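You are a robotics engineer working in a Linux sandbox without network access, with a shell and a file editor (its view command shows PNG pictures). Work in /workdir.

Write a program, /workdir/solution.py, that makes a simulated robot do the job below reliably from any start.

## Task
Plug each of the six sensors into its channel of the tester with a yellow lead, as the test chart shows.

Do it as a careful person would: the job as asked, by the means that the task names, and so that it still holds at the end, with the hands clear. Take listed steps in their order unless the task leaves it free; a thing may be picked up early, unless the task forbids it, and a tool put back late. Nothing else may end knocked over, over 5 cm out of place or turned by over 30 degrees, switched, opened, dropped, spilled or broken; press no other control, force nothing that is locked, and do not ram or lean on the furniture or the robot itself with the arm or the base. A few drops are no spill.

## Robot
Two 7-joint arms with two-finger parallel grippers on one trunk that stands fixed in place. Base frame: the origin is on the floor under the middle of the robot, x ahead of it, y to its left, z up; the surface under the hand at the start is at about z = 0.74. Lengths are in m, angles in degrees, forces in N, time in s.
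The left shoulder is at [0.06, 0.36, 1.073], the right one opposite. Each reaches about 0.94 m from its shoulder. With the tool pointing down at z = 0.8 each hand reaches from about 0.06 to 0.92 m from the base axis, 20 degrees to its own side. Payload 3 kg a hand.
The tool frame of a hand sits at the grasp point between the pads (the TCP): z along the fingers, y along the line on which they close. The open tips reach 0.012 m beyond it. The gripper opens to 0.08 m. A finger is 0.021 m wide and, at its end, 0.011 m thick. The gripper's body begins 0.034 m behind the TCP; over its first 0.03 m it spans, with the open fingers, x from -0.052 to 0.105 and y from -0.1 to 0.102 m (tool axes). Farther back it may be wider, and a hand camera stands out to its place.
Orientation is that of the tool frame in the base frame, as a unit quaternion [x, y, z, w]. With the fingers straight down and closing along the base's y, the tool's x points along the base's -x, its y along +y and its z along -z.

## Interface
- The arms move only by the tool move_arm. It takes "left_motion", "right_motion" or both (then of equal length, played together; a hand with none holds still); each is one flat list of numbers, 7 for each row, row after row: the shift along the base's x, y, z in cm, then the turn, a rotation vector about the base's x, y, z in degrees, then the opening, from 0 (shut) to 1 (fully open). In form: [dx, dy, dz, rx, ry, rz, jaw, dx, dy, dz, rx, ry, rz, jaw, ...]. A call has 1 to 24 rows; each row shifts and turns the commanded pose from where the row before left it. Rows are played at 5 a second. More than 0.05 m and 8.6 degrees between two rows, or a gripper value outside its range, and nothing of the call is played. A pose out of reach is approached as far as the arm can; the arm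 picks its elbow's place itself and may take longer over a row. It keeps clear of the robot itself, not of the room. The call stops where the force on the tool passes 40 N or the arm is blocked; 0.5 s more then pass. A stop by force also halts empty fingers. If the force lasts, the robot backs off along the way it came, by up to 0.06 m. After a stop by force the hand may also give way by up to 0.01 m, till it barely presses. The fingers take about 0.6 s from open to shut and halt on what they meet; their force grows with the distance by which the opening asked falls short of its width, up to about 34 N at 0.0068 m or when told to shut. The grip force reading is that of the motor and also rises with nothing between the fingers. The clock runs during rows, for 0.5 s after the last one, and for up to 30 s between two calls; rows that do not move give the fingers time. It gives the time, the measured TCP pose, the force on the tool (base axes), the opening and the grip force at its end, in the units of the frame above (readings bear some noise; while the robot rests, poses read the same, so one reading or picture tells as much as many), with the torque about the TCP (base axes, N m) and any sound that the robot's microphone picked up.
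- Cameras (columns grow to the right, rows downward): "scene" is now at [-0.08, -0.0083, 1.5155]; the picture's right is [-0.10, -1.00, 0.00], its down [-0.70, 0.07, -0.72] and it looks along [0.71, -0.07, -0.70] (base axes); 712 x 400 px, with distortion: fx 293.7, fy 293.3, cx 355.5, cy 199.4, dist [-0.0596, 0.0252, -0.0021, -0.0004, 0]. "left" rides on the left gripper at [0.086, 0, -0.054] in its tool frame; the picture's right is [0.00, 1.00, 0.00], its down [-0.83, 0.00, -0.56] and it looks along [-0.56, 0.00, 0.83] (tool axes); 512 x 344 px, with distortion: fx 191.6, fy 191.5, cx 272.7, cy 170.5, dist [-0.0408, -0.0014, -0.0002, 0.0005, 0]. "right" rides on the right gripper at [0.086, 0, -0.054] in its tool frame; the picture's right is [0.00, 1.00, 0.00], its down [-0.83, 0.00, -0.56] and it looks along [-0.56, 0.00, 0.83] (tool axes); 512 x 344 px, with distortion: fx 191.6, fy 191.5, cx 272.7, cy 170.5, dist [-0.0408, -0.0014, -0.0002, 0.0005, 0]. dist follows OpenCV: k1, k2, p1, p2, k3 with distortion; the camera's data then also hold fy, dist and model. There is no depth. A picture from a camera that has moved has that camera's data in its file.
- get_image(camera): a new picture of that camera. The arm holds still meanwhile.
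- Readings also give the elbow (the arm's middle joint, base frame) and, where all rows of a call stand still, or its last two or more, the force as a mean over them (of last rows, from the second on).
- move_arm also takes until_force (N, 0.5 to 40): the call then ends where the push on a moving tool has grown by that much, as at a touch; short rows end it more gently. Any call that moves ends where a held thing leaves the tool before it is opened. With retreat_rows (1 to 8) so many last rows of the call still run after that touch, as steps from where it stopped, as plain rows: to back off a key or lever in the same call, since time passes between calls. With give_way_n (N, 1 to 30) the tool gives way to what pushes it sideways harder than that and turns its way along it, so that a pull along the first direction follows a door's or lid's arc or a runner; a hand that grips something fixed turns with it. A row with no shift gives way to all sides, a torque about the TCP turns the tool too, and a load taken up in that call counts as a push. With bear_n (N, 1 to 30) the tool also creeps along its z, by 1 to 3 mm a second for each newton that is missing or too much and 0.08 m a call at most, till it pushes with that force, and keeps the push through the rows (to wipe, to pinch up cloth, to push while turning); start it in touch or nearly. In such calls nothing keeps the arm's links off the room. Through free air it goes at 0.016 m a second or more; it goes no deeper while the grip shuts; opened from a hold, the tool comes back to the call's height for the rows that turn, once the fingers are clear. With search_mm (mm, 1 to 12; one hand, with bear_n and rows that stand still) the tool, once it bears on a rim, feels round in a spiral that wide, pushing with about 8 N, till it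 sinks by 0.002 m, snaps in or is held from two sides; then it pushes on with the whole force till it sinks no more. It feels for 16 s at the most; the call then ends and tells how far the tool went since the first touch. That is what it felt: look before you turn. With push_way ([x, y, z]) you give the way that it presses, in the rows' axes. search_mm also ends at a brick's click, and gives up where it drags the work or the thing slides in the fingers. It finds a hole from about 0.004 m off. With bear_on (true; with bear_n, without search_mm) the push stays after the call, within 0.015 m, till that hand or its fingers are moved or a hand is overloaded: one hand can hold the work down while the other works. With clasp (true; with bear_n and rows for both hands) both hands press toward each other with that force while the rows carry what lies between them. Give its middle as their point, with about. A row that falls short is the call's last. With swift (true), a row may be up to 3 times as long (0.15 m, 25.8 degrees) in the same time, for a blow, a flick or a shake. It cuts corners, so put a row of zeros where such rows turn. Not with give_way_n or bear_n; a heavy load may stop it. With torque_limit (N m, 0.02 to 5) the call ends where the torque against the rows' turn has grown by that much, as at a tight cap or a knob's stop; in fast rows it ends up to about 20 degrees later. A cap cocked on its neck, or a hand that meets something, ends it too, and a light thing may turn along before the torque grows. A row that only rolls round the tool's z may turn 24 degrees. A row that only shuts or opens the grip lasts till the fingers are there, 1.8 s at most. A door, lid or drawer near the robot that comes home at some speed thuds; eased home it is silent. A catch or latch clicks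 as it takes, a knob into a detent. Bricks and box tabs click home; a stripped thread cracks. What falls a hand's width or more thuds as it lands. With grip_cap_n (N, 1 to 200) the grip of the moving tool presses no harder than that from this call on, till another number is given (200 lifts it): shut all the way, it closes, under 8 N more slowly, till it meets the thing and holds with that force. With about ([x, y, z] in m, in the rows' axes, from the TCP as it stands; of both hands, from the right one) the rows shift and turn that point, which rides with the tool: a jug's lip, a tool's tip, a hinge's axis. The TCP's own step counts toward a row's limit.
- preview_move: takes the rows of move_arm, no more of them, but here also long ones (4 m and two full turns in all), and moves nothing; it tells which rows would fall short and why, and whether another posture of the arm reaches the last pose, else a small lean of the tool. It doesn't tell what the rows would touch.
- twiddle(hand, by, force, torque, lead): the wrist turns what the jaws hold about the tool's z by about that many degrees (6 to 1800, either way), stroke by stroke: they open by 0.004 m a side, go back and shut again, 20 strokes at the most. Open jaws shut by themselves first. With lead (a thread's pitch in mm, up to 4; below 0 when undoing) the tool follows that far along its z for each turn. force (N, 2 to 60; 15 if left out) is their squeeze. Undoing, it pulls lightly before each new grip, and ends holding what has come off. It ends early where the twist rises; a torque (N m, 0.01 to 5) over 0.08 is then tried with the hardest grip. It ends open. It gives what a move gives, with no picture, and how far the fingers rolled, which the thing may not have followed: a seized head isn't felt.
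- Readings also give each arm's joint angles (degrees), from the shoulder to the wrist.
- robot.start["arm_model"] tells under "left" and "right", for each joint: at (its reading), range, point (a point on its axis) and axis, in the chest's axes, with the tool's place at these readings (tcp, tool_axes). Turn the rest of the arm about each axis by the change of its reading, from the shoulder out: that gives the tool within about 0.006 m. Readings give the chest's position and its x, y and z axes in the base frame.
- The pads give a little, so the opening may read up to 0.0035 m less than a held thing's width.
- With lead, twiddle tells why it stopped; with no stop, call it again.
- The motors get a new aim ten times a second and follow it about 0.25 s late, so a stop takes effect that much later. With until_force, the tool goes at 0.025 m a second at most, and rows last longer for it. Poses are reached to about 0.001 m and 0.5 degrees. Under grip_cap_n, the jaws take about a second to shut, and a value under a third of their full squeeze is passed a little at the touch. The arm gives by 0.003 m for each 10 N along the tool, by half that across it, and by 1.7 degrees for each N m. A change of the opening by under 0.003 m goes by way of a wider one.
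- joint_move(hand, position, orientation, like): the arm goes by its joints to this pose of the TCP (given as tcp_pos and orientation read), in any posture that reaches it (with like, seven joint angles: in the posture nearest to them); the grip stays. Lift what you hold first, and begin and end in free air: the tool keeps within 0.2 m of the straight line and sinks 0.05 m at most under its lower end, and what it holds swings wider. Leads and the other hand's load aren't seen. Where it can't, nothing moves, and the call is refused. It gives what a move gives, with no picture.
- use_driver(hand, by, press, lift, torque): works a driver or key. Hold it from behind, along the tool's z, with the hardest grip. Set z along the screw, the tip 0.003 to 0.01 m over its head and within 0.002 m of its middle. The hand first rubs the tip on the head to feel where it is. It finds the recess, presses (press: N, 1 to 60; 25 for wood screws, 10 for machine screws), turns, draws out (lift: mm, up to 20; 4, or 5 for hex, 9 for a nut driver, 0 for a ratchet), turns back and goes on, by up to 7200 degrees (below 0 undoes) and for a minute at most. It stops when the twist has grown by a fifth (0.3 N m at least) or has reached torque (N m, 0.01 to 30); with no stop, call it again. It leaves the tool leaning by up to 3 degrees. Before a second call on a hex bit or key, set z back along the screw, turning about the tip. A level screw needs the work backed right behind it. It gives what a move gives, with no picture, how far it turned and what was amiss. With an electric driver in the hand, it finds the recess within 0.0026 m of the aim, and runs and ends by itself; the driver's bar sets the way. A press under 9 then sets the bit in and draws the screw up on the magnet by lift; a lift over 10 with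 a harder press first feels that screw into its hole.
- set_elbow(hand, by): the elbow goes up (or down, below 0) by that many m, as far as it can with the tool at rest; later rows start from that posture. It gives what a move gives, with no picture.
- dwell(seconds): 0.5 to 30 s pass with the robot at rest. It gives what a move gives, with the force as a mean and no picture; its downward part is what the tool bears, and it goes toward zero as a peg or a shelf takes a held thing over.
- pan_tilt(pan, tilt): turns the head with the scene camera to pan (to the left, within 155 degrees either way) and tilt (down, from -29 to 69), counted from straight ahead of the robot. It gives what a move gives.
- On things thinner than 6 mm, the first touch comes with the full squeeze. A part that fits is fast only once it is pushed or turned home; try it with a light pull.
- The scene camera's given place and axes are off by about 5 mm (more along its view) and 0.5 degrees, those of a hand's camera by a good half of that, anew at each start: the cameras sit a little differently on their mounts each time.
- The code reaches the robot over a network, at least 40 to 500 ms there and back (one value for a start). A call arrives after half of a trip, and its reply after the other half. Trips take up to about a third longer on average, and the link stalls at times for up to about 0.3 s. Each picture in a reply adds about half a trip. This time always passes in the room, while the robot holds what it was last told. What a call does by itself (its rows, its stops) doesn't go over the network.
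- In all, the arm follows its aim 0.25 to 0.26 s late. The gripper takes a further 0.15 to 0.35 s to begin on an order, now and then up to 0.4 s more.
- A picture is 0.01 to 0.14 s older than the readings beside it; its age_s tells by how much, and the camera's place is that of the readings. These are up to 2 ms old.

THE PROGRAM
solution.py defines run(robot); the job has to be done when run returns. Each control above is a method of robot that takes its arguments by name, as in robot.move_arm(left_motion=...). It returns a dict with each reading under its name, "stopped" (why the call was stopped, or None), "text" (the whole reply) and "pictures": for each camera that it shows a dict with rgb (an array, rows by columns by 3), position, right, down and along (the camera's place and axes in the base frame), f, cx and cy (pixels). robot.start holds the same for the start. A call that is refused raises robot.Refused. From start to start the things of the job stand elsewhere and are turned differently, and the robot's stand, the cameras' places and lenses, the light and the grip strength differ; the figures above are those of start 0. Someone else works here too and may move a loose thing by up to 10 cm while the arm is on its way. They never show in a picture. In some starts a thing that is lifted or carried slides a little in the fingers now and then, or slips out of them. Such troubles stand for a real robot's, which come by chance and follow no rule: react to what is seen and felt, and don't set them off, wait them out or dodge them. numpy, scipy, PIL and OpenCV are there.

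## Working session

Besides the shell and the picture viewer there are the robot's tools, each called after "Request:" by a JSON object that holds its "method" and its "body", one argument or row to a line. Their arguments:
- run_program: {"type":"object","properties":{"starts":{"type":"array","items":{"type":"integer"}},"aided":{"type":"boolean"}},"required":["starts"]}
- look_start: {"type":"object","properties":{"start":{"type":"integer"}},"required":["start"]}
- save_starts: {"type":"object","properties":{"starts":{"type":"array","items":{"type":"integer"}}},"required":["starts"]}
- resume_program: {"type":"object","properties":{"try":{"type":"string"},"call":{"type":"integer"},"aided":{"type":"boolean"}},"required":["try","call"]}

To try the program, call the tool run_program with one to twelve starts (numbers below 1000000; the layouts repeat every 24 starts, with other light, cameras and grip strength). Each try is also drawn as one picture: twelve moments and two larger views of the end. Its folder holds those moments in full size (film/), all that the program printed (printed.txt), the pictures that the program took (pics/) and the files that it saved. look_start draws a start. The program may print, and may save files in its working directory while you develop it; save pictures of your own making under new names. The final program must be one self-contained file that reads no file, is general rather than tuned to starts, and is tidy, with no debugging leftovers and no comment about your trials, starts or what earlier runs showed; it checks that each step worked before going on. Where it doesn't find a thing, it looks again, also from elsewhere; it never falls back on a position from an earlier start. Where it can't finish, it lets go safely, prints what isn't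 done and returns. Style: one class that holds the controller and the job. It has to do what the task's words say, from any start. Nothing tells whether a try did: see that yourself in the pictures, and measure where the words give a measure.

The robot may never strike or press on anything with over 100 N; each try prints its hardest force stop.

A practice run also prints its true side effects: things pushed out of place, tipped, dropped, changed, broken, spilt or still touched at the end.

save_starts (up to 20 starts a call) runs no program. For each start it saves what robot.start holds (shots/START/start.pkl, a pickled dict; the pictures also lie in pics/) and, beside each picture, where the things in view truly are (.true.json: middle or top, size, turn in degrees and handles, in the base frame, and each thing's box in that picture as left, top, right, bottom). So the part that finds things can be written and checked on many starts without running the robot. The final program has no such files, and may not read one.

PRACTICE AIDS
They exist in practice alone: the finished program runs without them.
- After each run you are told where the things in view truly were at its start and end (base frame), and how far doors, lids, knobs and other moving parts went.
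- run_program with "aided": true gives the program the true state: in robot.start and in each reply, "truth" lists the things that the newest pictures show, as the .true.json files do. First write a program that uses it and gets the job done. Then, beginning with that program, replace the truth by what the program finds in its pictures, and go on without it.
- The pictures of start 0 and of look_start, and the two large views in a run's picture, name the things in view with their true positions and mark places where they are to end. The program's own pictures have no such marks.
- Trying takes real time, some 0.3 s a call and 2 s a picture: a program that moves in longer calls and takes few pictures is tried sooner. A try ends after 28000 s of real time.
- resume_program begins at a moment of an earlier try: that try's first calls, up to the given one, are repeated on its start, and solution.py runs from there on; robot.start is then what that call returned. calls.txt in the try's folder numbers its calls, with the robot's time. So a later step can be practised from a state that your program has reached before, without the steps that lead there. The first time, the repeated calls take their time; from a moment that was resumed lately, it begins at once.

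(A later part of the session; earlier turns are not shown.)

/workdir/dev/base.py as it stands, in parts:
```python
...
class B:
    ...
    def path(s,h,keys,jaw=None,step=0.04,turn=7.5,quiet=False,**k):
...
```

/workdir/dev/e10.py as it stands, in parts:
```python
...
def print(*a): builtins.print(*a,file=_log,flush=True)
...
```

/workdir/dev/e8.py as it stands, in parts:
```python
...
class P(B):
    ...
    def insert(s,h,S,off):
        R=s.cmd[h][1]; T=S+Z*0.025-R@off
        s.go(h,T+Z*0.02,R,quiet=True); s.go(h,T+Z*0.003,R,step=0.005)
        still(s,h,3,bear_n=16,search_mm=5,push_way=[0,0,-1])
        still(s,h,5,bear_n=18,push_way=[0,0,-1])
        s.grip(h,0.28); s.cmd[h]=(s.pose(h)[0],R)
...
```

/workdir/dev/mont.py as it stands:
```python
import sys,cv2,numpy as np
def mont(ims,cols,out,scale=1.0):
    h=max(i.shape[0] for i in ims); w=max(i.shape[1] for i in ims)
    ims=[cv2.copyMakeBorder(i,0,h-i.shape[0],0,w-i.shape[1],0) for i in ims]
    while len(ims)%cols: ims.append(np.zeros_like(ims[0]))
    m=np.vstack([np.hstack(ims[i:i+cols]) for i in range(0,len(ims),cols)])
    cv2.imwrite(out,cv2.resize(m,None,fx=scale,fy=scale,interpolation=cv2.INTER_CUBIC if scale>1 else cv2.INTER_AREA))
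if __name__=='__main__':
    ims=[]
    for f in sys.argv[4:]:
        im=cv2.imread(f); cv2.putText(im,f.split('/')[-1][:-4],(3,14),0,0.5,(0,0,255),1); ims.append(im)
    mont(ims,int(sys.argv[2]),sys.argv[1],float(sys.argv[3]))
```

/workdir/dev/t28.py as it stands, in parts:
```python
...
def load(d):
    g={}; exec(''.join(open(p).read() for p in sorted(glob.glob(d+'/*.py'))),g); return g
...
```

```bash
cd /workdir; for r in 047_start3523 047_start3516 047_start3520 043_start2622 043_start2526; do echo == $r; python3 - $r <<'E'
import sys,re
L=open('runs/'+sys.argv[1]+'/log.txt').read().split('\n')
for i,l in enumerate(L):
    if "wasn't caught" in l:
        j=i
        while '== advance' not in L[j]: j-=1
        seg=L[j:i]
        pics=[x for x in seg if ' pic ' in x]
        h=[re.sub(r'\s+',' ',x)[:120] for x in seg if ' hanging ' in x or ' shut ' in x]
        t=re.findall(r'\(\[([\d., -]+)\], ([-\d.]+), (\d+)\)',pics[-1])
        print(l.split()[0],'p'+pics[-1].split()[2],[(a,c) for a,b,c in t if 0.85<float(a.split(',')[2])<1.2],h[-1:] if h else '')
E
done
```

```text
== 047_start3523
940.0 p85 [('0.661, -0.233, 0.96', '32')] [' 936.4 shut left 0.0 17.2']
976.5 p91 [('0.648, -0.238, 0.96', '34')] [' 971.1 hanging [ 0.6486 -0.2392 0.9583] 17.541300124359374 0.9438145138188717 [-0.5236 -0.1351 -0.8412]']
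1008.1 p96 [('0.632, -0.232, 0.96', '34')] ['1003.6 hanging [ 0.632 -0.2336 0.9587] -1.5552146560458695 0.9522378052507694 [-0.5342 0.0538 -0.8437]']
1047.8 p101 [('0.687, -0.227, 0.959', '35')] ['1044.4 shut left 0.0 17.4']
1094.6 p106 [('0.672, -0.234, 0.959', '35')] ['1091.2 shut left 0.0 16.9']
1126.9 p111 [('0.659, -0.235, 0.959', '35')] ['1122.0 hanging [ 0.6595 -0.2359 0.9577] 28.60292867003062 0.943167073078347 [-0.4663 -0.2751 -0.8408]']
1572.4 p151 [('0.64, -0.237, 0.983', '31')] ['1566.9 hanging [ 0.6405 -0.2385 0.9819] -4.266925294160856 0.9508387219348534 [-0.4973 0.1088 -0.8607]']
1606.3 p156 [('0.623, -0.226, 0.983', '31')] ['1600.8 hanging [ 0.6225 -0.2279 0.9818] -26.137034054915347 0.944899691046092 [-0.4176 0.2723 -0.8669]']
1646.8 p161 [('0.688, -0.232, 0.983', '32')] ['1643.4 shut left 0.0001 18.2']
1681.2 p166 [('0.669, -0.244, 0.983', '34')] ['1675.5 hanging [ 0.6691 -0.2448 0.9812] 18.77457399895367 0.9510993697562161 [-0.5121 -0.141 -0.8473]']
== 047_start3516
283.0 p32 [('0.661, -0.234, 0.957', '36')] [' 278.4 hanging [ 0.6619 -0.2345 0.9552] 20.490898149835218 0.8853774211672719 [-0.5073 -0.215 -0.8345]']
319.3 p37 [('0.647, -0.239, 0.956', '36')] [' 315.0 hanging [ 0.6479 -0.2401 0.9549] 7.017245093791509 0.9534724113397716 [-0.5445 -0.0557 -0.8369]']
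349.2 p42 [('0.631, -0.233, 0.957', '35')] [' 345.0 hanging [ 0.6316 -0.2347 0.9555] -12.929143990816712 0.9544043975493318 [-0.5259 0.1367 -0.8395]']
387.3 p47 [('0.687, -0.226, 0.957', '37')] [' 384.0 shut left 0.0002 24.8']
1607.0 p122 [('0.627, -0.202, 0.983', '38')] 
1632.9 p126 [('0.622, -0.197, 0.983', '39')] 
1658.0 p130 [('0.622, -0.181, 0.982', '39')] 
== 047_start3520
467.4 p48 [('0.661, 0.233, 0.96', '35')] [' 464.1 shut right 0.0 18.3']
496.7 p53 [('0.648, 0.233, 0.958', '34')] [' 492.4 hanging [0.6492 0.2337 0.9575] -5.942139257472611 0.9393292228592192 [-0.4957 0.1709 -0.8515]']
531.8 p58 [('0.632, 0.228, 0.959', '34')] [' 528.0 hanging [0.6326 0.2293 0.9594] 8.474851047998804 0.9371594449263551 [-0.5229 -0.0068 -0.8524]']
== 043_start2622
854.3 p72 [('0.661, 0.242, 0.955', '24')] [' 848.8 hanging [0.6613 0.2411 0.9556] 29.809474961846718 0.9399558171519005 [-0.3479 -0.1921 -0.9176]']
886.0 p77 [('0.645, 0.241, 0.956', '23')] [' 880.8 hanging [0.6451 0.2397 0.9557] 44.991655135945024 0.9465160811608606 [-0.2871 -0.2853 -0.9144]']
920.4 p82 [('0.631, 0.235, 0.955', '23')] [' 917.1 shut right 0.0 32.0']
955.2 p87 [('0.616, 0.225, 0.956', '25')] [' 952.0 shut right 0.0 34.2']
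986.3 p92 [('0.679, 0.243, 0.954', '26')] [' 981.1 hanging [0.6792 0.241 0.9551] 9.819189711301298 0.9422407872958614 [-0.4095 -0.0757 -0.9092]']
1024.3 p97 [('0.661, 0.25, 0.955', '25')] ['1019.3 hanging [0.6612 0.2488 0.9557] 31.504941074832175 0.9398270067064615 [-0.349 -0.2064 -0.9141]']
== 043_start2526
1541.1 p73 [('0.656, -0.221, 0.966', '93')] ['1534.4 hanging [ 0.6562 -0.2194 0.9686] 15.873779002127208 0.49067909304842305 [ 0.1876 -0.5431 -0.8184]']
1578.4 p78 [('0.643, -0.219, 0.966', '92')] ['1570.9 hanging [ 0.6493 -0.225 0.9574] -27.901014127799783 0.6748743497070622 [-0.352 -0.1647 -0.9214]']
1613.5 p85 [('0.682, -0.209, 0.964', '93')] 
1640.9 p89 [('0.674, -0.215, 0.963', '93')] 
```

```bash
cd /workdir; awk '$1>640 && $1<672' runs/047_start3520/log.txt | grep -v moved | cut -c1-200 | tail -12; awk '$1>925 && $1<941' runs/047_start3523/log.txt | cut -c1-220; python3 - <<'E'
import pickle,cv2,sys,re,numpy as np
sys.path.insert(0,'dev')
from mont import mont
ims=[]
for r,n in (('047_start3523',83),('047_start3523',84),('047_start3523',85),('047_start3523',101),('043_start2622',82),('047_start3516',122)):
    ims.append(pickle.load(open(f'runs/{r}/p{n:03d}.pkl','rb'))[0]['rgb'][:,:,::-1].copy())
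mont(ims,3,'v/a.png',1.0)
E
```

```text
 663.8   >> the right tool went since the first touch: [-0.0061, 0.0011, 0.0]
 663.8 insert right 4 2 0 [ -6.6   1.  -14.7]
 669.8   >> stopped in row 5 (right hand): the force on the tool changed by as much as was asked; the commanded pose now lies on the row's line, as far along as the tool got
 669.8 !! setback a plug slipped out of the right hand
 669.8 == advance 4 8 ['left'] [] right {'left': {'tip': array([-0.0263,  0.    ,  0.0161]), 'tilt': 66.70578691394107, 'square': True, 'tries': 4}, 'right': None}
 928.4    moved {'l': [0.619, -0.203, 0.976, -34.977, 59.079, -0.115]} [[0.0, 1.0, -0.0]] [[25, 41, 22, 87, -118, 14, -70]]
 928.4   pic 85 left [([0.657, -0.178, 1.311], 165.0, 67), ([0.661, -0.233, 0.96], -143.0, 32)]
 928.4 hanging [ 0.6615 -0.2341  0.9577] 36.52844173566595 0.9646707465274273 [-0.447  -0.2696 -0.853 ]
 933.6    moved {'l': [0.658, -0.232, 0.964, -34.977, 59.079, -0.115]} [[-1.0, -0.0, -0.0]] [[27, 51, 20, 74, -108, 13, -83]]
 936.4 shut left 0.0 17.2
 940.0    moved {'l': [0.592, -0.186, 0.965, -34.99, 59.228, -0.068]} [[-0.0, 0.0, 1.0]] [[24, 37, 22, 94, -127, 16, -60]]
 940.0 !! setback the hanging plug wasn't caught
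 940.0 == advance 0 7 ['right'] [] right {'left': None, 'right': {'tip': array([-0.0267,  0.    ,  0.0154]), 'tilt': 67.10152390899314, 'square': True, 'tries': 1}}
```

View /workdir/v/a.png

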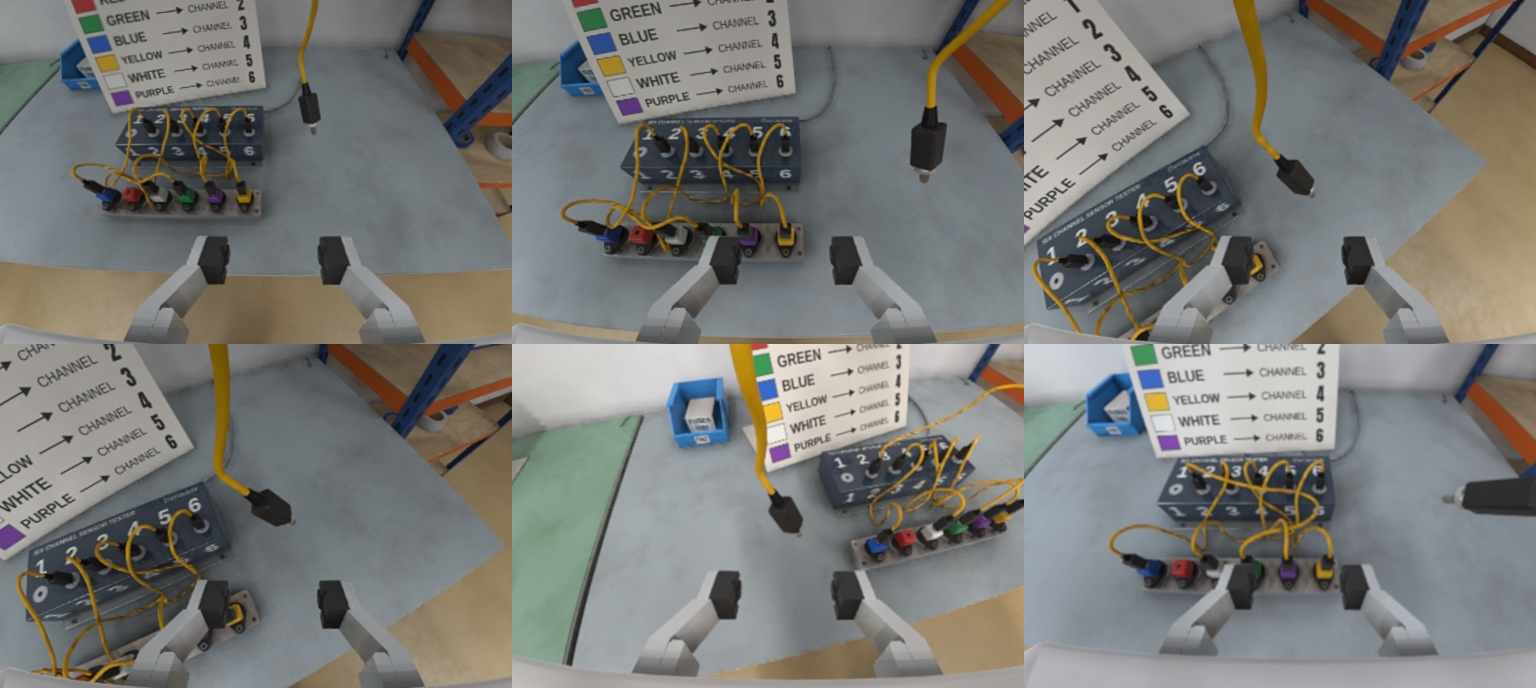

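```bash
cd /workdir; python3 - <<'E'
import re,glob,numpy as np
for pat in ('042_*','023_*','047_*'):
    out=[]
    for d in glob.glob('runs/'+pat):
        for l in open(d+'/log.txt'):
            m=re.search(r' hanging \[.*?\] \S+ (\S+ )?\[(.*?)\]',l)
            if m and m[1]:
                p=np.array(m[2].split(),float); out.append((np.degrees(np.arccos(-p[2])),np.degrees(np.arctan2(abs(p[1]),p[0]))))
    o=np.array(out); print(pat,len(o),np.percentile(o[:,0],[10,50,75,90,97,100]).round(), sorted(map(tuple,o[o[:,0]>17].round().astype(int).tolist())))
E
```

```text
042_* 72 [ 0.  1.  1.  2.  3. 13.] []
023_* 154 [ 0.  1.  2.  3. 14. 19.] [(17, 139), (19, 138)]
047_* 88 [ 0.  2. 31. 33. 37. 48.] [(20, 58), (22, 57), (23, 30), (24, 28), (27, 50), (27, 76), (27, 152), (27, 176), (29, 1), (29, 39), (29, 48), (29, 75), (30, 147), (31, 143), (31, 149), (31, 168), (32, 45), (32, 161), (32, 165), (32, 174), (32, 179), (33, 30), (33, 113), (33, 115), (33, 135), (33, 146), (33, 149), (33, 157), (33, 165), (33, 166), (33, 174), (35, 124), (35, 145), (36, 103), (37, 63), (39, 77), (48, 116)]
```

```bash
cd /workdir; ls; ls dev; ls dev/p; wc -l dev/p/*.py; diff -r dev/p dev/p_047 && echo same
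```

```text
MUJOCO_LOG.TXT
dev
pics
runs
shots
solution.py
start0
v
base.py
build.py
cases.py
crop.py
e1.py
e10.py
e2.py
e3.py
e4.py
e5.py
e6.py
e7.py
e8.py
e9.py
ed.py
exp_tangle.py
geo.py
k1.py
kin.py
lay.py
mont.py
mp.py
mq.py
off.py
p
p_022
p_023
p_030
p_041
p_042
p_047
r1.py
r2.py
r3.py
rod.py
sm.py
sm2.py
sol_022.py
sol_023.py
t1.py
t10.py
t11.py
t12.py
t13.py
t14.py
t15.py
t16.py
t17.py
t18.py
t19.py
t2.py
t20.py
t21.py
t22.py
t23.py
t24.py
t25.py
t26.py
t27.py
t28.py
t3.py
t4.py
t5.py
t6.py
t7.py
t8.py
t9.py
x1.txt
x2.txt
x3.txt
x4.txt
x5.txt
x6.txt
x7.txt
x8.txt
xp.py
xr.py
xs.py
z1.py
00_head.py
05_control.py
08_debug.py
10_view.py
20_sockets.py
30_chart.py
40_plugs.py
50_room.py
60_job.py
  137 dev/p/00_head.py
  136 dev/p/05_control.py
   44 dev/p/08_debug.py
   23 dev/p/10_view.py
   82 dev/p/20_sockets.py
   94 dev/p/30_chart.py
  154 dev/p/40_plugs.py
   49 dev/p/50_room.py
  531 dev/p/60_job.py
 1250 total
same
```

```bash
cd /workdir/dev; cat p/60_job.py
```

```text
    # ---- Steps

    @staticmethod
    def home(hand, yaw=90, tilt=14):
        return np.array([0.55, 0.35 * SIDE[hand], 1.1, yaw, tilt, 0])

    def park(self, hand):
        """Takes an empty hand back along its fingers, up and to its own side, and brings a strayed elbow back."""
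        pose = self.pose(hand)
        if np.allclose(pose, self.home(hand), atol=(0.02, 0.02, 0.02, 3, 3, 3)):
            return
        if self.jaw[hand] < 0.25:
            self.set_jaw(hand, 0.023)
        if pose[4] > 45 and pose[2] < 1.0:
            back = -heading(SIDE[hand] * pose[3])
            self.move({hand: self.shifted(hand, 0.06 * back + 0.012 * Z)}, step=0.015)
            self.move({hand: self.shifted(hand, 0.06 * back + max(0.95 - pose[2], 0) * Z)}, step=0.03)
        elif pose[2] < 0.93:
            self.move({hand: self.shifted(hand, (-0.02, 0, 0.95 - pose[2]))}, step=0.03)
        arrived = self.move({hand: self.home(hand)})
        if not arrived or not np.allclose(self.now[hand + "_joint angles"], HOME_JOINTS, atol=15):
            orientation = Rotation.from_matrix(self.tool_axes(hand, self.home(hand))).as_quat()
            self.take_reply(self.robot.joint_move(hand=hand, position=self.home(hand)[:3].tolist(),
                                                  orientation=orientation.tolist(), like=HOME_JOINTS))

    def survey(self):
        """Finds the sockets, reads the chart, and returns the pairs of sockets to wire."""
        self.go({hand: self.home(hand) for hand in HANDS})
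        for x, y, z in ((0.56, 0.15, 1.02), (0.62, 0.2, 1.06), (0.5, 0.13, 1.08), (0.68, 0.13, 1.04)):
            self.go({hand: (x, y * SIDE[hand], z, 0, 50) for hand in HANDS})
            views = [self.look(hand) for hand in HANDS]
            self.sockets = next((found for found in map(self.find_sockets, views) if found is not None), None)
            if self.sockets is not None:
                break
        else:
            raise RuntimeError("the tester and the sensors weren't found")
        for view in views:
            self.learn_table(view)
        front = self.look_with_both(-0.135, 0.125, 0.9, 0, FRONT_TILT)
        charts = [self.look_with_both(0.045, 0.125, 0.98, 0, 78)]
        self.go({hand: self.home(hand) for hand in HANDS})
        views += front + self.look_with_both(0.005, 0.22, 1.0, 90, 14)
        self.go({hand: self.home(hand, 180, 0) for hand in HANDS})
        self.go({hand: np.r_[self.beside(hand, 0, 0.33, 1.0), 260, 45] for hand in HANDS})
        sides = self.look_with_both(0.005, 0.26, 0.95, 270, SIDE_TILT)
        views += sides
        self.go({hand: self.home(hand, 180, 0) for hand in HANDS})
        for attempt in range(4):
            if self.adjust(views):
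                for view in views + charts[-1]:
                    self.placed(view)
                chart, colours = self.read_chart(charts[-1]), self.read_sensors(views[:2] + front)
                numbers, fit = self.read_channels(sides + front)
                self.note("read", chart, colours, numbers, fit)
                if chart and fit > 0.4 and set(colours) == set(chart):
                    return [(numbers.index(chart[colour]), 6 + k) for k, colour in enumerate(colours)]
            self.go({hand: self.home(hand) for hand in HANDS})
            front = self.look_with_both(-0.12, 0.125 + 0.02 * attempt, 0.93 + 0.02 * attempt, 0, 55)
            charts.append(self.look_with_both(0.03 - 0.03 * attempt, 0.125 + 0.02 * attempt, 1.0, 0, 72))
            views += front
        raise RuntimeError("the chart and the sensors couldn't be read")

    def plug_pose(self, hand, socket, grip, above):
        """The pose that holds the pin's end so far above a socket."""
        pose = np.r_[0, 0, 0, 270 if socket < 6 else 0, grip["tilt"], 0].astype(float)
        pose[:3] = self.sockets[socket] + above * Z - self.tool_axes(hand, pose) @ grip["tip"]
        return pose

    def misses(self, plug):
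        return sum(np.linalg.norm(plug["centre"] - place) < 0.02 for place in self.missed)

    def channel_tilts(self, hand, channel):
        """Tilts of a hand, with a plug taken off the table, at which it has room at this channel."""
        body = self.hand_points(PICK_OPENING)[1]
        tilts = [SIDE_TILT]
        for tilt in (68, 78, 88):
            tip = (0.033 * X - 0.0105 * Z) @ self.tool_axes(hand, (0, 0, 0, 180, tilt - 90, 0))
            pose = self.plug_pose(hand, channel, {"tilt": tilt, "tip": tip}, -SEAT_DEPTH)
            if self.clearance(pose[:3] + body @ self.tool_axes(hand, pose).T).min() > 0.004:
                tilts.append(tilt)
        return tilts

    def pick_poses(self, hand, plug, tilts):
        """Poses at which to grip a lying plug, best first, each with its cost and whether the plug will sit square.

        The camera leans over the cable, so that the plug can be stood upright later.
        """
        ways = []
        skews, rolls = (0, -10, 10, -20, 20), (0, -8, 8, -18, 18, -30, 30)
        for tilt, skew, roll in itertools.product((*tilts, 110), skews, rolls):
            square = tilt in tilts and abs(roll) < 10
            yaw = wrap(SIDE[hand] * bearing(-plug["pin"]) + skew - 118) + 118
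            place = plug["centre"] - 0.008 * plug["pin"] + (0.0105 + 0.00016 * abs(roll)) * Z
            cost = 0.04 * abs(skew) + 0.02 * (tilt - SIDE_TILT) + 0.1 * abs(roll) + 8 * (not square)
            ways.append((cost, np.r_[place, yaw, tilt - 90, roll], square))
        return sorted(ways, key=lambda way: way[0])

    def plan_picks(self, hand, view, plugs, channel):
        """Ways to take these lying plugs, best first.

        A plug whose cable runs free goes before one whose cable soon crosses another, and a near lead before a far one.
        A lead is best taken by its farther plug: held so, its slack falls between the sensors and the tester.
        """
        filled = np.maximum(*self.tones(view))
        tilts, far = self.channel_tilts(hand, channel), self.far_plugs(hand, plugs)
        plans = []
        for index, plug in enumerate(plugs):
            centre, pin = plug["centre"], plug["pin"]
            aside = np.cross(pin, Z)
            others = plugs[:index] + plugs[index + 1:]
            pads = [grid(centre - 0.008 * pin + gap, 0.012, 0.008, 0.002, pin, aside)
                    for gap in (-0.019 * aside, 0.019 * aside)]
            cost = 20 * centre[0] + 6 * (index not in far) - 50 * self.free_run(plug, others)
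            cost += 12 * sample(view, filled, pads).mean() + 6 * max(0.85 - plug["score"], 0) + 3 * self.misses(plug)
            for extra, pose, square in self.pick_poses(hand, plug, tilts):
                if self.has_room(hand, pose, others):
                    plans.append((cost + extra, plug, pose, square))
                    break
        return sorted(plans, key=lambda plan: plan[0])

    def pick(self, hand, channel):
        """Takes a lead off the table on this hand's side by one plug; tells whether there was one to take."""
        self.park(OTHER[hand])
        self.park(hand)
        self.jaw[hand] = 1.0
        for ahead, outward, height, tilt in ((0.005, 0.22, 1.0, 14), (0.06, 0.3, 1.03, 10), (-0.06, 0.1, 1.04, 14)):
            self.go({hand: np.r_[self.beside(hand, ahead, outward, height), 90, tilt]})
            view = self.look(hand)
            plugs = self.find_lying(view)
            plans = self.plan_picks(hand, view, plugs, channel)
            self.note("plans", [(round(c, 1), p["centre"][:2], round(p["score"], 2), q[3:].round(), t) for c, p, q, t in plans], len(plugs))
            for _, plug, pose, square in plans:
                if self.can_reach(hand, pose):
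                    self.take_lying(hand, view, plug, pose, square)
                    return True
        return False

    def take_lying(self, hand, view, plug, pose, square):
        """Grips a lying plug and lifts it. After a miss the fingers come down before or behind it and slide there."""
        centre, pin = plug["centre"], plug["pin"]
        axes = self.tool_axes(hand, pose)
        back = -axes[:, 2] * (1, 1, 0)
        points = pose[:3] + np.vstack(self.hand_points(PICK_OPENING)) @ axes.T
        slides = np.outer(((0,), (0.045, -0.04), (-0.04, 0.045))[self.misses(plug) % 3], pin)
        slide = next((slide for slide in slides if self.clearance(points + slide).min() > 0.004), 0 * pin)
        self.missed.append(centre)
        self.jaw[hand] = PICK_OPENING / 0.08
        self.go({hand: pose + np.r_[0.03 * back + 0.13 * Z - 0.015 * X, 0, 0, 0]})
        self.go({hand: pose + np.r_[0.04 * Z, 0, 0, 0]}, step=0.025)
        seen, _, fit = self.fit_plug([view, self.look(hand)], centre, plug["axes"], LYING)
        self.note("relook", seen - centre, fit)
        if fit > 0.6:
            centre, pose = seen, pose + np.r_[seen - centre, 0, 0, 0]
        elif self.misses(plug) > 1:
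            # It has stayed in its place, so it lies propped up and will sit aslant in the fingers.
            square = False
        else:
            raise RuntimeError("the plug isn't where it was")
        self.go({hand: pose + np.r_[slide + 0.012 * Z, 0, 0, 0]}, step=0.012)
        if self.move({hand: pose + np.r_[slide, 0, 0, 0]}, step=0.0025, until_force=6) and slide.any():
            self.move({hand: pose}, step=0.005, until_force=6)
        self.note("down", slide, (self.pose(hand) - pose).round(4), self.now[hand + "_force"])
        if np.linalg.norm((self.pose(hand) - pose)[:3]) > 0.004:
            raise RuntimeError("something is in the way of the fingers")
        if not self.shut_on_plug(hand, centre - PLUG_HALF * heading(SIDE[hand] * pose[3]), pose[4] + 90, square):
            self.set_jaw(hand, PICK_OPENING)
            raise RuntimeError("the fingers didn't get the plug")
        self.missed.clear()
        held = self.pose(hand)
        lifted = np.r_[held[:3] + (min(0.78 - held[0], 0), 0.05 * SIDE[hand], 0.2), held[3], 0]
        self.go({hand: self.shifted(hand, 0.03 * Z)}, step=0.015)
        self.go({hand: lifted}, step=0.03)
        self.note_fault("lifted", hand)
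        self.note_fault("untrue", hand)

    def hang_pose(self, hand, outward=0.18):
        """Where a hand holds a lead up; after a setback it shows the other plug turned differently."""
        extra = self.grip[hand]["tilt"] - SIDE_TILT
        yaw = (90, 105, 120, 140, 70)[self.setbacks % 5]
        return np.r_[0.66 - 0.0005 * extra, outward * SIDE[hand], 1.31 + 0.0007 * extra, yaw, 0]

    def lift_clear(self, hand):
        """Lifts the held lead high and over to this hand's side, with the other hand out of the way."""
        other, side = OTHER[hand], SIDE[hand]
        self.route, self.upper = [], hand
        pose = self.pose(hand)
        if np.linalg.norm(pose[:3] - self.hang_pose(hand)[:3]) < 0.03:
            return
        self.park(other)
        if side * pose[1] < 0:
            self.go({other: self.shifted(other, (-0.04, -0.15 * side, 0))})
        if abs(pose[3] - 90) > 60 or side * pose[1] < 0:
            self.go({hand: (0.62, side * np.clip(side * pose[1], -0.15, 0.45), 1.27, *pose[3:5])}, step=0.025)
            self.go({hand: (0.62, 0.29 * side, 1.29, max(pose[3], 45), 0)}, step=0.03)

    def hang(self, hand):
        """Lets the held lead hang free on this hand's side and brings up the other hand."""
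        other, side = OTHER[hand], SIDE[hand]
        self.lift_clear(hand)
        self.go({hand: self.hang_pose(hand, 0.29), other: (0.53, -0.12 * side, 1.02, 0, FRONT_TILT)},
                step=0.035, least=18)
        self.note_fault("hung", hand)
        self.jaw[other] = 0.6
        self.go({hand: self.hang_pose(hand), other: (0.53, 0.2 * side, 0.98, 0, FRONT_TILT)}, least=18)

    def lay_down(self, hand):
        """Lays the hanging lead out on the table on this hand's side, to be taken by another plug next time."""
        tilt = min(self.grip[hand]["tilt"] - 90, 0)
        self.move({hand: np.r_[self.beside(hand, 0.01, 0.35, 1.25), 65, 0]}, step=0.03)
        self.move({hand: np.r_[self.beside(hand, 0.04, 0.36, 1.05), 65, 0]}, step=0.02)
        self.move({hand: np.r_[self.beside(hand, -0.04, 0.24, TABLE + 0.06), 65, tilt]}, step=0.02)
        self.move({hand: self.shifted(hand, -0.042 * Z)}, step=0.005, until_force=6)
        self.missed += [self.pose(hand)[:3] * (1, 1, 0) + TABLE * Z] * 3
        self.set_jaw(hand, 0.03)

    def put_back(self, hand):
        self.park(OTHER[hand])
        self.lift_clear(hand)
        self.lay_down(hand)

    def shake(self, hand):
        """Shakes the held lead low over the table, so that a second one that came up with it falls off."""
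        self.park(OTHER[hand])
        for tilt in (0, -50):
            self.go({hand: np.r_[self.beside(hand, -0.03, 0.26, 1.27), 90, tilt]}, step=0.03)
            self.play({hand: np.outer((-7, 7) * 4 + (0,), (0, 0, 1, 0, 0, 0))}, swift=True)

    def watch_hanging(self, hand, expected):
        """Waits till the hanging plug is still; returns a view of it and where that shows it."""
        spots = []
        for seconds in (0.5, *(1.5, 1.9, 2.3) * 7):
            self.take_reply(self.robot.dwell(seconds=seconds))
            view = self.look(hand)
            spots = [*spots[-2:], self.spot_hanging(view, expected)]
            found = [spot for spot in spots if spot is not None]
            if len(spots) == 3 and not found:
                break
            if len(found) == 3 and np.ptp(found, axis=0).max() < 0.005:
                return view, found[-1]
        return None

    def catch(self, hand, tilt):
        """Takes the plug that hangs from the other hand, coming from the front, provided that lead hangs alone."""
        holder = OTHER[hand]
        if not self.bears_second_lead(holder):
            near, centre, axes, fit = self.find_hanging(hand)
            if not self.cable_below(near, centre):
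                if fit < 0.6 or not self.take_hanging(hand, tilt, near, centre, axes):
                    raise RuntimeError("the hanging plug wasn't caught")
                return
        if self.grip[holder]["tries"] == 1:
            self.shake(holder)
        else:
            self.put_back(holder)
        raise RuntimeError("a second lead came up with the held one")

    def find_hanging(self, hand):
        """Looks at the plug that hangs from the other hand; returns a near view and the plug's centre, axes and fit."""
        side, holder = SIDE[OTHER[hand]], self.pose(OTHER[hand])
        expected = np.r_[holder[:2], HANG_HEIGHT] + 0.07 * heading(side * holder[3])
        for place in ((0.53, 0.2, 0.98), (0.52, 0.23, 1.06), (0.5, 0.14, 0.96)):
            if np.linalg.norm(self.pose(hand)[:3] - np.multiply(place, (1, side, 1))) > 0.01:
                self.go({hand: (place[0], place[1] * side, place[2], 0, FRONT_TILT)})
            seen = self.watch_hanging(hand, expected)
            if seen:
                view, spot = seen
                self.go({hand: np.r_[spot + (-0.075, -0.09 * side, 0.005), 0, FRONT_TILT]})
                near = self.look(hand)
                return near, *self.locate_hanging([view, near], spot)
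        raise RuntimeError("the hanging plug wasn't found")

    def take_hanging(self, hand, tilt, view, centre, axes):
        """Looks at a hanging plug once more from close by and grips it; tells whether that worked."""
        self.note("hanging", centre, wrap(bearing(axes[:, 0]), 90), axes[:, 2])
        yaw = np.clip(wrap(SIDE[hand] * bearing(axes[:, 0]) + 11.5, 90) - 11.5, -35, 12)
        self.go({hand: self.catch_pose(hand, centre, axes[:, 2], yaw, tilt, 0.055)[0]})
        centre, axes, fit = self.locate_hanging([view, self.look(hand)], centre)
        self.note("hanging", centre, wrap(bearing(axes[:, 0]), 90), fit, axes[:, 2])
        pose, tip, upright = self.catch_pose(hand, centre, axes[:, 2], yaw, tilt, 0.005)
        if fit > 0.78 and 53 < upright < 88:
            self.go({hand: pose}, step=0.015)
            if self.shut_on_plug(hand, tip, upright):
                self.lower_height = max(centre[2], HANG_HEIGHT)
                self.note_held(hand)
                return True
        self.let_go(hand)
        return False

    @staticmethod
    def catch_pose(hand, centre, pin, yaw, tilt, short):
        """The pose so far short of a hanging plug, its pin's end once it is gripped, and the tilt that rights it."""
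        approach = heading(SIDE[hand] * yaw)
        lean = np.degrees(np.arctan2(pin @ approach, -pin[2]))
        swing = turn(np.cross(approach, Z), lean)
        tilt = np.clip(tilt + lean, tilt, 92)
        pose = np.r_[centre + swing @ (GRIP_HEIGHT * Z - short * approach), yaw, tilt, 0]
        return pose, centre - swing @ (PLUG_HALF * Z), tilt - lean

    def let_go(self, hand):
        self.set_jaw(hand, 0.048)
        self.go({hand: self.shifted(hand, -0.08 * heading(SIDE[hand] * self.pose(hand)[3]))}, step=0.025)

    def swap(self):
        """With a plug in each hand, lowers the upper hand and raises the lower one to its own side."""
        first, second = self.upper, OTHER[self.upper]
        side = SIDE[first]
        tilt, other_tilt = self.grip[first]["tilt"], self.grip[second]["tilt"]
        for a, b in (((0.64, 0.26 * side, 1.22, 45, 30), (0.6, 0.08 * side, 1.0, 0, other_tilt)),
                     ((0.6, 0.16 * side, 1.14, 0, min(tilt, 75)), (0.6, -0.12 * side, 1.14, 0, other_tilt)),
                     ((0.6, -0.06 * side, 1.0, 0, min(tilt, 75)), (0.64, -0.24 * side, 1.23, 45, 30)),
                     ((0.63, -0.24 * side, self.lower_height + 0.02, 0, min(tilt, 75)), self.hang_pose(second))):
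            self.go({first: a, second: b}, step=0.03)
        self.upper = second

    def carry(self, channel, sensor):
        """Brings the upper plug over the channel; the lower hand waits on the inner side, so the slack falls there."""
        top, low = self.upper, OTHER[self.upper]
        side, tilt = SIDE[top], self.grip[top]["tilt"]
        over = self.plug_pose(top, channel, self.grip[top], 0)
        ahead, _, height = self.sockets[sensor]
        wait = np.r_[ahead - 0.03, self.sockets[channel][1] - 0.04 * side, height, 0, FRONT_TILT, 0]
        self.route = [{hand: self.pose(hand) for hand in HANDS}]
        below = (0.6, 0.22 * side, self.lower_height + 0.02, 0, FRONT_TILT)
        for a, b in (((0.66, 0.26 * side, 1.27, 235, 0), below),
                     ((0.66, 0.29 * side, 1.25, 270, tilt), below),
                     ((0.74, 0.27 * side, 1.22, 270, tilt), (0.6, 0.22 * side, 1.02, 0, FRONT_TILT)),
                     (over + (-0.01, 0.03 * side, 0.235, 0, 0, 0), wait + (-0.01, 0, 0.2, 0, 0, 0)),
                     (over + (0, 0, 0.04, 0, 0, 0), wait + (0, 0, 0.11, 0, 0, 0))):
            self.route.append({top: a, low: b})
            self.go(self.route[-1], step=0.04)
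            self.note_fault("top%d" % len(self.route), top)
            self.note_fault("low%d" % len(self.route), low)

    def carry_back(self):
        while self.route:
            self.go(self.route[-1], step=0.03)
            self.route.pop()

    def plug_in(self, hand, socket):
        """Seats the held plug: brushes cables off the socket, feels for the hole and pushes till the plug snaps in."""
        grip = self.grip[hand]
        way = heading(SIDE[hand] * self.plug_pose(hand, socket, grip, 0)[3])

        def at(along, above, aside=0.0):
            return self.plug_pose(hand, socket, grip, above) + np.r_[along * way + aside * np.cross(Z, way), 0, 0, 0]

        self.note_held(hand)
        if socket >= 6:
            self.go({hand: at(-0.05, 0.075)}, step=0.03)
            self.go({hand: at(-0.05, 0.005)}, step=0.02)
        for attempt, (miss, sweep) in enumerate(((0, 0), (0, 0), (0, 1), (0.005, -1), (-0.005, 0))):
            height = 0.002 if attempt else 0.004
            if socket >= 6 or attempt:
                brush = ((0, 0.016 * sweep), (0, -0.012 * sweep)) if sweep else ((-0.018, 0), (0.012, 0))
                for along, aside in brush:
                    self.move({hand: at(miss + along, height, aside)}, step=0.008, until_force=8)
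            else:
                self.go({hand: at(0, 0.012)}, step=0.015)
            self.move({hand: at(miss, height)}, step=0.006)
            self.settle(hand, at(miss, height))
            snaps = self.heard.count("snap")
            self.hold_still(hand, 3, bear_n=16, search_mm=6, push_way=[0, 0, -1])
            if self.heard.count("snap") == snaps and -0.014 < self.pose(hand)[2] - at(0, 0)[2] < -0.002:
                self.hold_still(hand, 6, bear_n=24, push_way=[0, 0, -1])
            went = (self.pose(hand) - at(0, 0))[:3]
            self.note("insert", hand, socket, attempt, self.heard.count("snap") - snaps, (went * 1000).round(1))
            if self.heard.count("snap") > snaps and np.linalg.norm(went[:2]) < 0.02:
                self.seated[socket] = hand
                self.set_jaw(hand, 0.023)
                self.park(hand)
                return
            self.move({hand: np.r_[self.pose(hand)[:2], at(0, 0.02)[2:]]}, step=0.01)
            if -0.014 < went[2] < -0.004 and 0.002 < abs(went @ way) < 0.014:
                # The pin sank in beside its aim without a snap, so the plug sits aslant in the fingers.
                grip["tip"] = grip["tip"] - (went @ way) * way @ self.tool_axes(hand, at(0, 0))
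                grip["tilt"] = np.clip(grip["tilt"] + np.degrees(went @ way / 0.028), 50, 90)
            self.go({hand: at(0 if sweep else -0.018, 0.012)}, step=0.01)
        grip["square"] = False
        self.go({hand: at(0, 0.07)}, step=0.02)
        raise RuntimeError("a plug doesn't go in")

    def unplug(self, socket):
        """Takes hold of a seated plug with the hand that put it in and pulls it out."""
        hand = self.seated[socket]
        other = OTHER[hand]
        yaw, tilt = (270, SIDE_TILT) if socket < 6 else (0, FRONT_TILT)
        back = -heading(SIDE[hand] * yaw)
        pose, tip, _ = self.catch_pose(hand, self.sockets[socket] + (PLUG_HALF - SEAT_DEPTH) * Z, -Z, yaw, tilt, 0.005)
        if self.grip[other]:
            self.go({other: self.route[-1][other]}, step=0.02)
        else:
            self.park(other)
        self.park(hand)
        self.jaw[hand] = 0.026 / 0.08
        if socket < 6:
            self.go({hand: self.home(hand, yaw, tilt)})
        self.go({hand: pose + np.r_[0.12 * back + 0.13 * Z, 0, 0, 0]})
        self.go({hand: pose + np.r_[0.05 * back + 0.012 * Z, 0, 0, 0]}, step=0.025)
        self.move({hand: pose}, step=0.008, until_force=10)
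        self.settle(hand, pose)
        if not self.shut_on_plug(hand, tip, tilt):
            raise RuntimeError("a seated plug can't be gripped")
        pops = self.heard.count("pop")
        for _ in range(3):
            if self.move({hand: pose + (0, 0, 0.03, 0, 0, 0)}, step=0.004):
                break
        else:
            self.set_jaw(hand, 0.023)
            raise RuntimeError("a seated plug doesn't come out")
        del self.seated[socket]
        if self.heard.count("pop") > pops:
            self.heard.remove("pop")

    # ---- Job

    def advance(self, channel, sensor):
        """Does the next step of one connection, from whatever state the lead is in."""
        top = "left" if channel < 3 else "right"
        low = OTHER[top]
        holders = [hand for hand in HANDS if self.grip[hand]]
        plugged = [socket for socket in (channel, sensor) if socket in self.seated]
        self.note("== advance", channel, sensor, holders, plugged, self.upper, self.grip)
        if plugged == [channel] and holders == [low] and self.grip[low]["square"]:
            self.note_fault("after", low)
            self.plug_in(low, sensor)
        elif plugged:
            self.unplug(plugged[0])
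        elif not holders:
            if not self.pick(top, channel) and not self.pick(low, channel):
                raise RuntimeError("no lead lies within reach")
        elif len(holders) == 1 and self.grip[holders[0]]["tries"] == 6:
            self.put_back(holders[0])
        elif len(holders) == 1:
            self.grip[holders[0]]["tries"] += 1
            self.hang(holders[0])
            self.catch(OTHER[holders[0]], FRONT_TILT if holders[0] == top else SIDE_TILT)
        elif self.route:
            self.carry_back()
        elif not self.grip[OTHER[self.upper]]["square"]:
            self.let_go(OTHER[self.upper])
        elif self.upper != top or not self.grip[top]["square"]:
            self.swap()
        else:
            self.carry(channel, sensor)
            self.plug_in(top, channel)

    def connect(self, channel, sensor):
        """Wires one sensor to its channel, starting afresh from what the hands hold after each setback."""
        self.setbacks = 0
        self.note_connect()
        while not (channel in self.seated and sensor in self.seated):
            try:
                self.advance(channel, sensor)
            except (RuntimeError, self.robot.Refused) as trouble:
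                self.note("!! setback", trouble)
                self.setbacks += 1
                if self.setbacks > 20:
                    raise
        self.route = []

    def check_sockets(self):
        """Looks at the sockets from both sides and forgets the plugs that have come out."""
        views = self.look_with_both(-0.12, 0.14, 1.0, 0, 55)
        self.go({hand: self.home(hand) for hand in HANDS})
        for socket in list(self.seated):
            bare = any(self.sight_socket(view, socket, 0.003) is not None for view in views)
            centre = self.sockets[[socket]] + 0.0155 * Z
            plug = max(self.plug_score(view, centre, -Z, (0.027, 0.03))[0] for view in views)
            self.note("check", socket, bare, plug)
            if bare and plug < 0.4:
                del self.seated[socket]
        self.heard.clear()

    def next_pair(self, pairs):
        """The innermost open connection that a hand can still get at from the tester's side."""
        for channel, sensor in sorted(pairs, key=lambda pair: (abs(pair[0] - 2.5), -pair[0])):
            outer = range(channel) if channel < 3 else range(channel + 1, 6)
            if not {channel, sensor} <= set(self.seated) and not set(outer) & set(self.seated):
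                return channel, sensor
        return None

    def leave(self):
        """Lays down what the hands hold and takes them clear."""
        if all(self.grip.values()):
            self.carry_back()
            self.let_go(OTHER[self.upper])
        for hand in HANDS:
            if self.grip[hand] and self.route:
                self.move({hand: np.r_[0.6, self.pose(hand)[1], 0.9, 0, FRONT_TILT]}, step=0.02)
                self.move({hand: self.shifted(hand, -0.1 * Z)}, step=0.01, until_force=8)
                self.set_jaw(hand, 0.03)
            elif self.grip[hand]:
                self.put_back(hand)
        for hand in HANDS:
            self.park(hand)

    def clear_hands(self):
        """Tries to leave in good order; failing that, opens the hands where they are and draws them back."""
        for attempt in range(4):
            try:
                if attempt > 1:
                    for hand in HANDS:
                        self.set_jaw(hand, 0.03)
                self.leave()
                return
            except (RuntimeError, self.robot.Refused) as trouble:
                print(f"While clearing the hands: {trouble}")

    def run(self):
        pairs = []
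        try:
            pairs = self.survey()
            for _ in range(9):
                pair = self.next_pair(pairs)
                if not pair:
                    break
                self.connect(*pair)
                if "pop" in self.heard or not self.next_pair(pairs):
                    self.check_sockets()
        except (RuntimeError, self.robot.Refused) as trouble:
            print(f"Stopped: {trouble}")
            self.clear_hands()
        left = [sensor - 5 for channel, sensor in pairs if not {channel, sensor} <= set(self.seated)]
        if left or not pairs:
            print("Not connected, counted from the left: sensors", *(left or range(1, 7)))
        else:
            print("All six sensors are connected.")


def run(robot):
    Wiring(robot).run()
```

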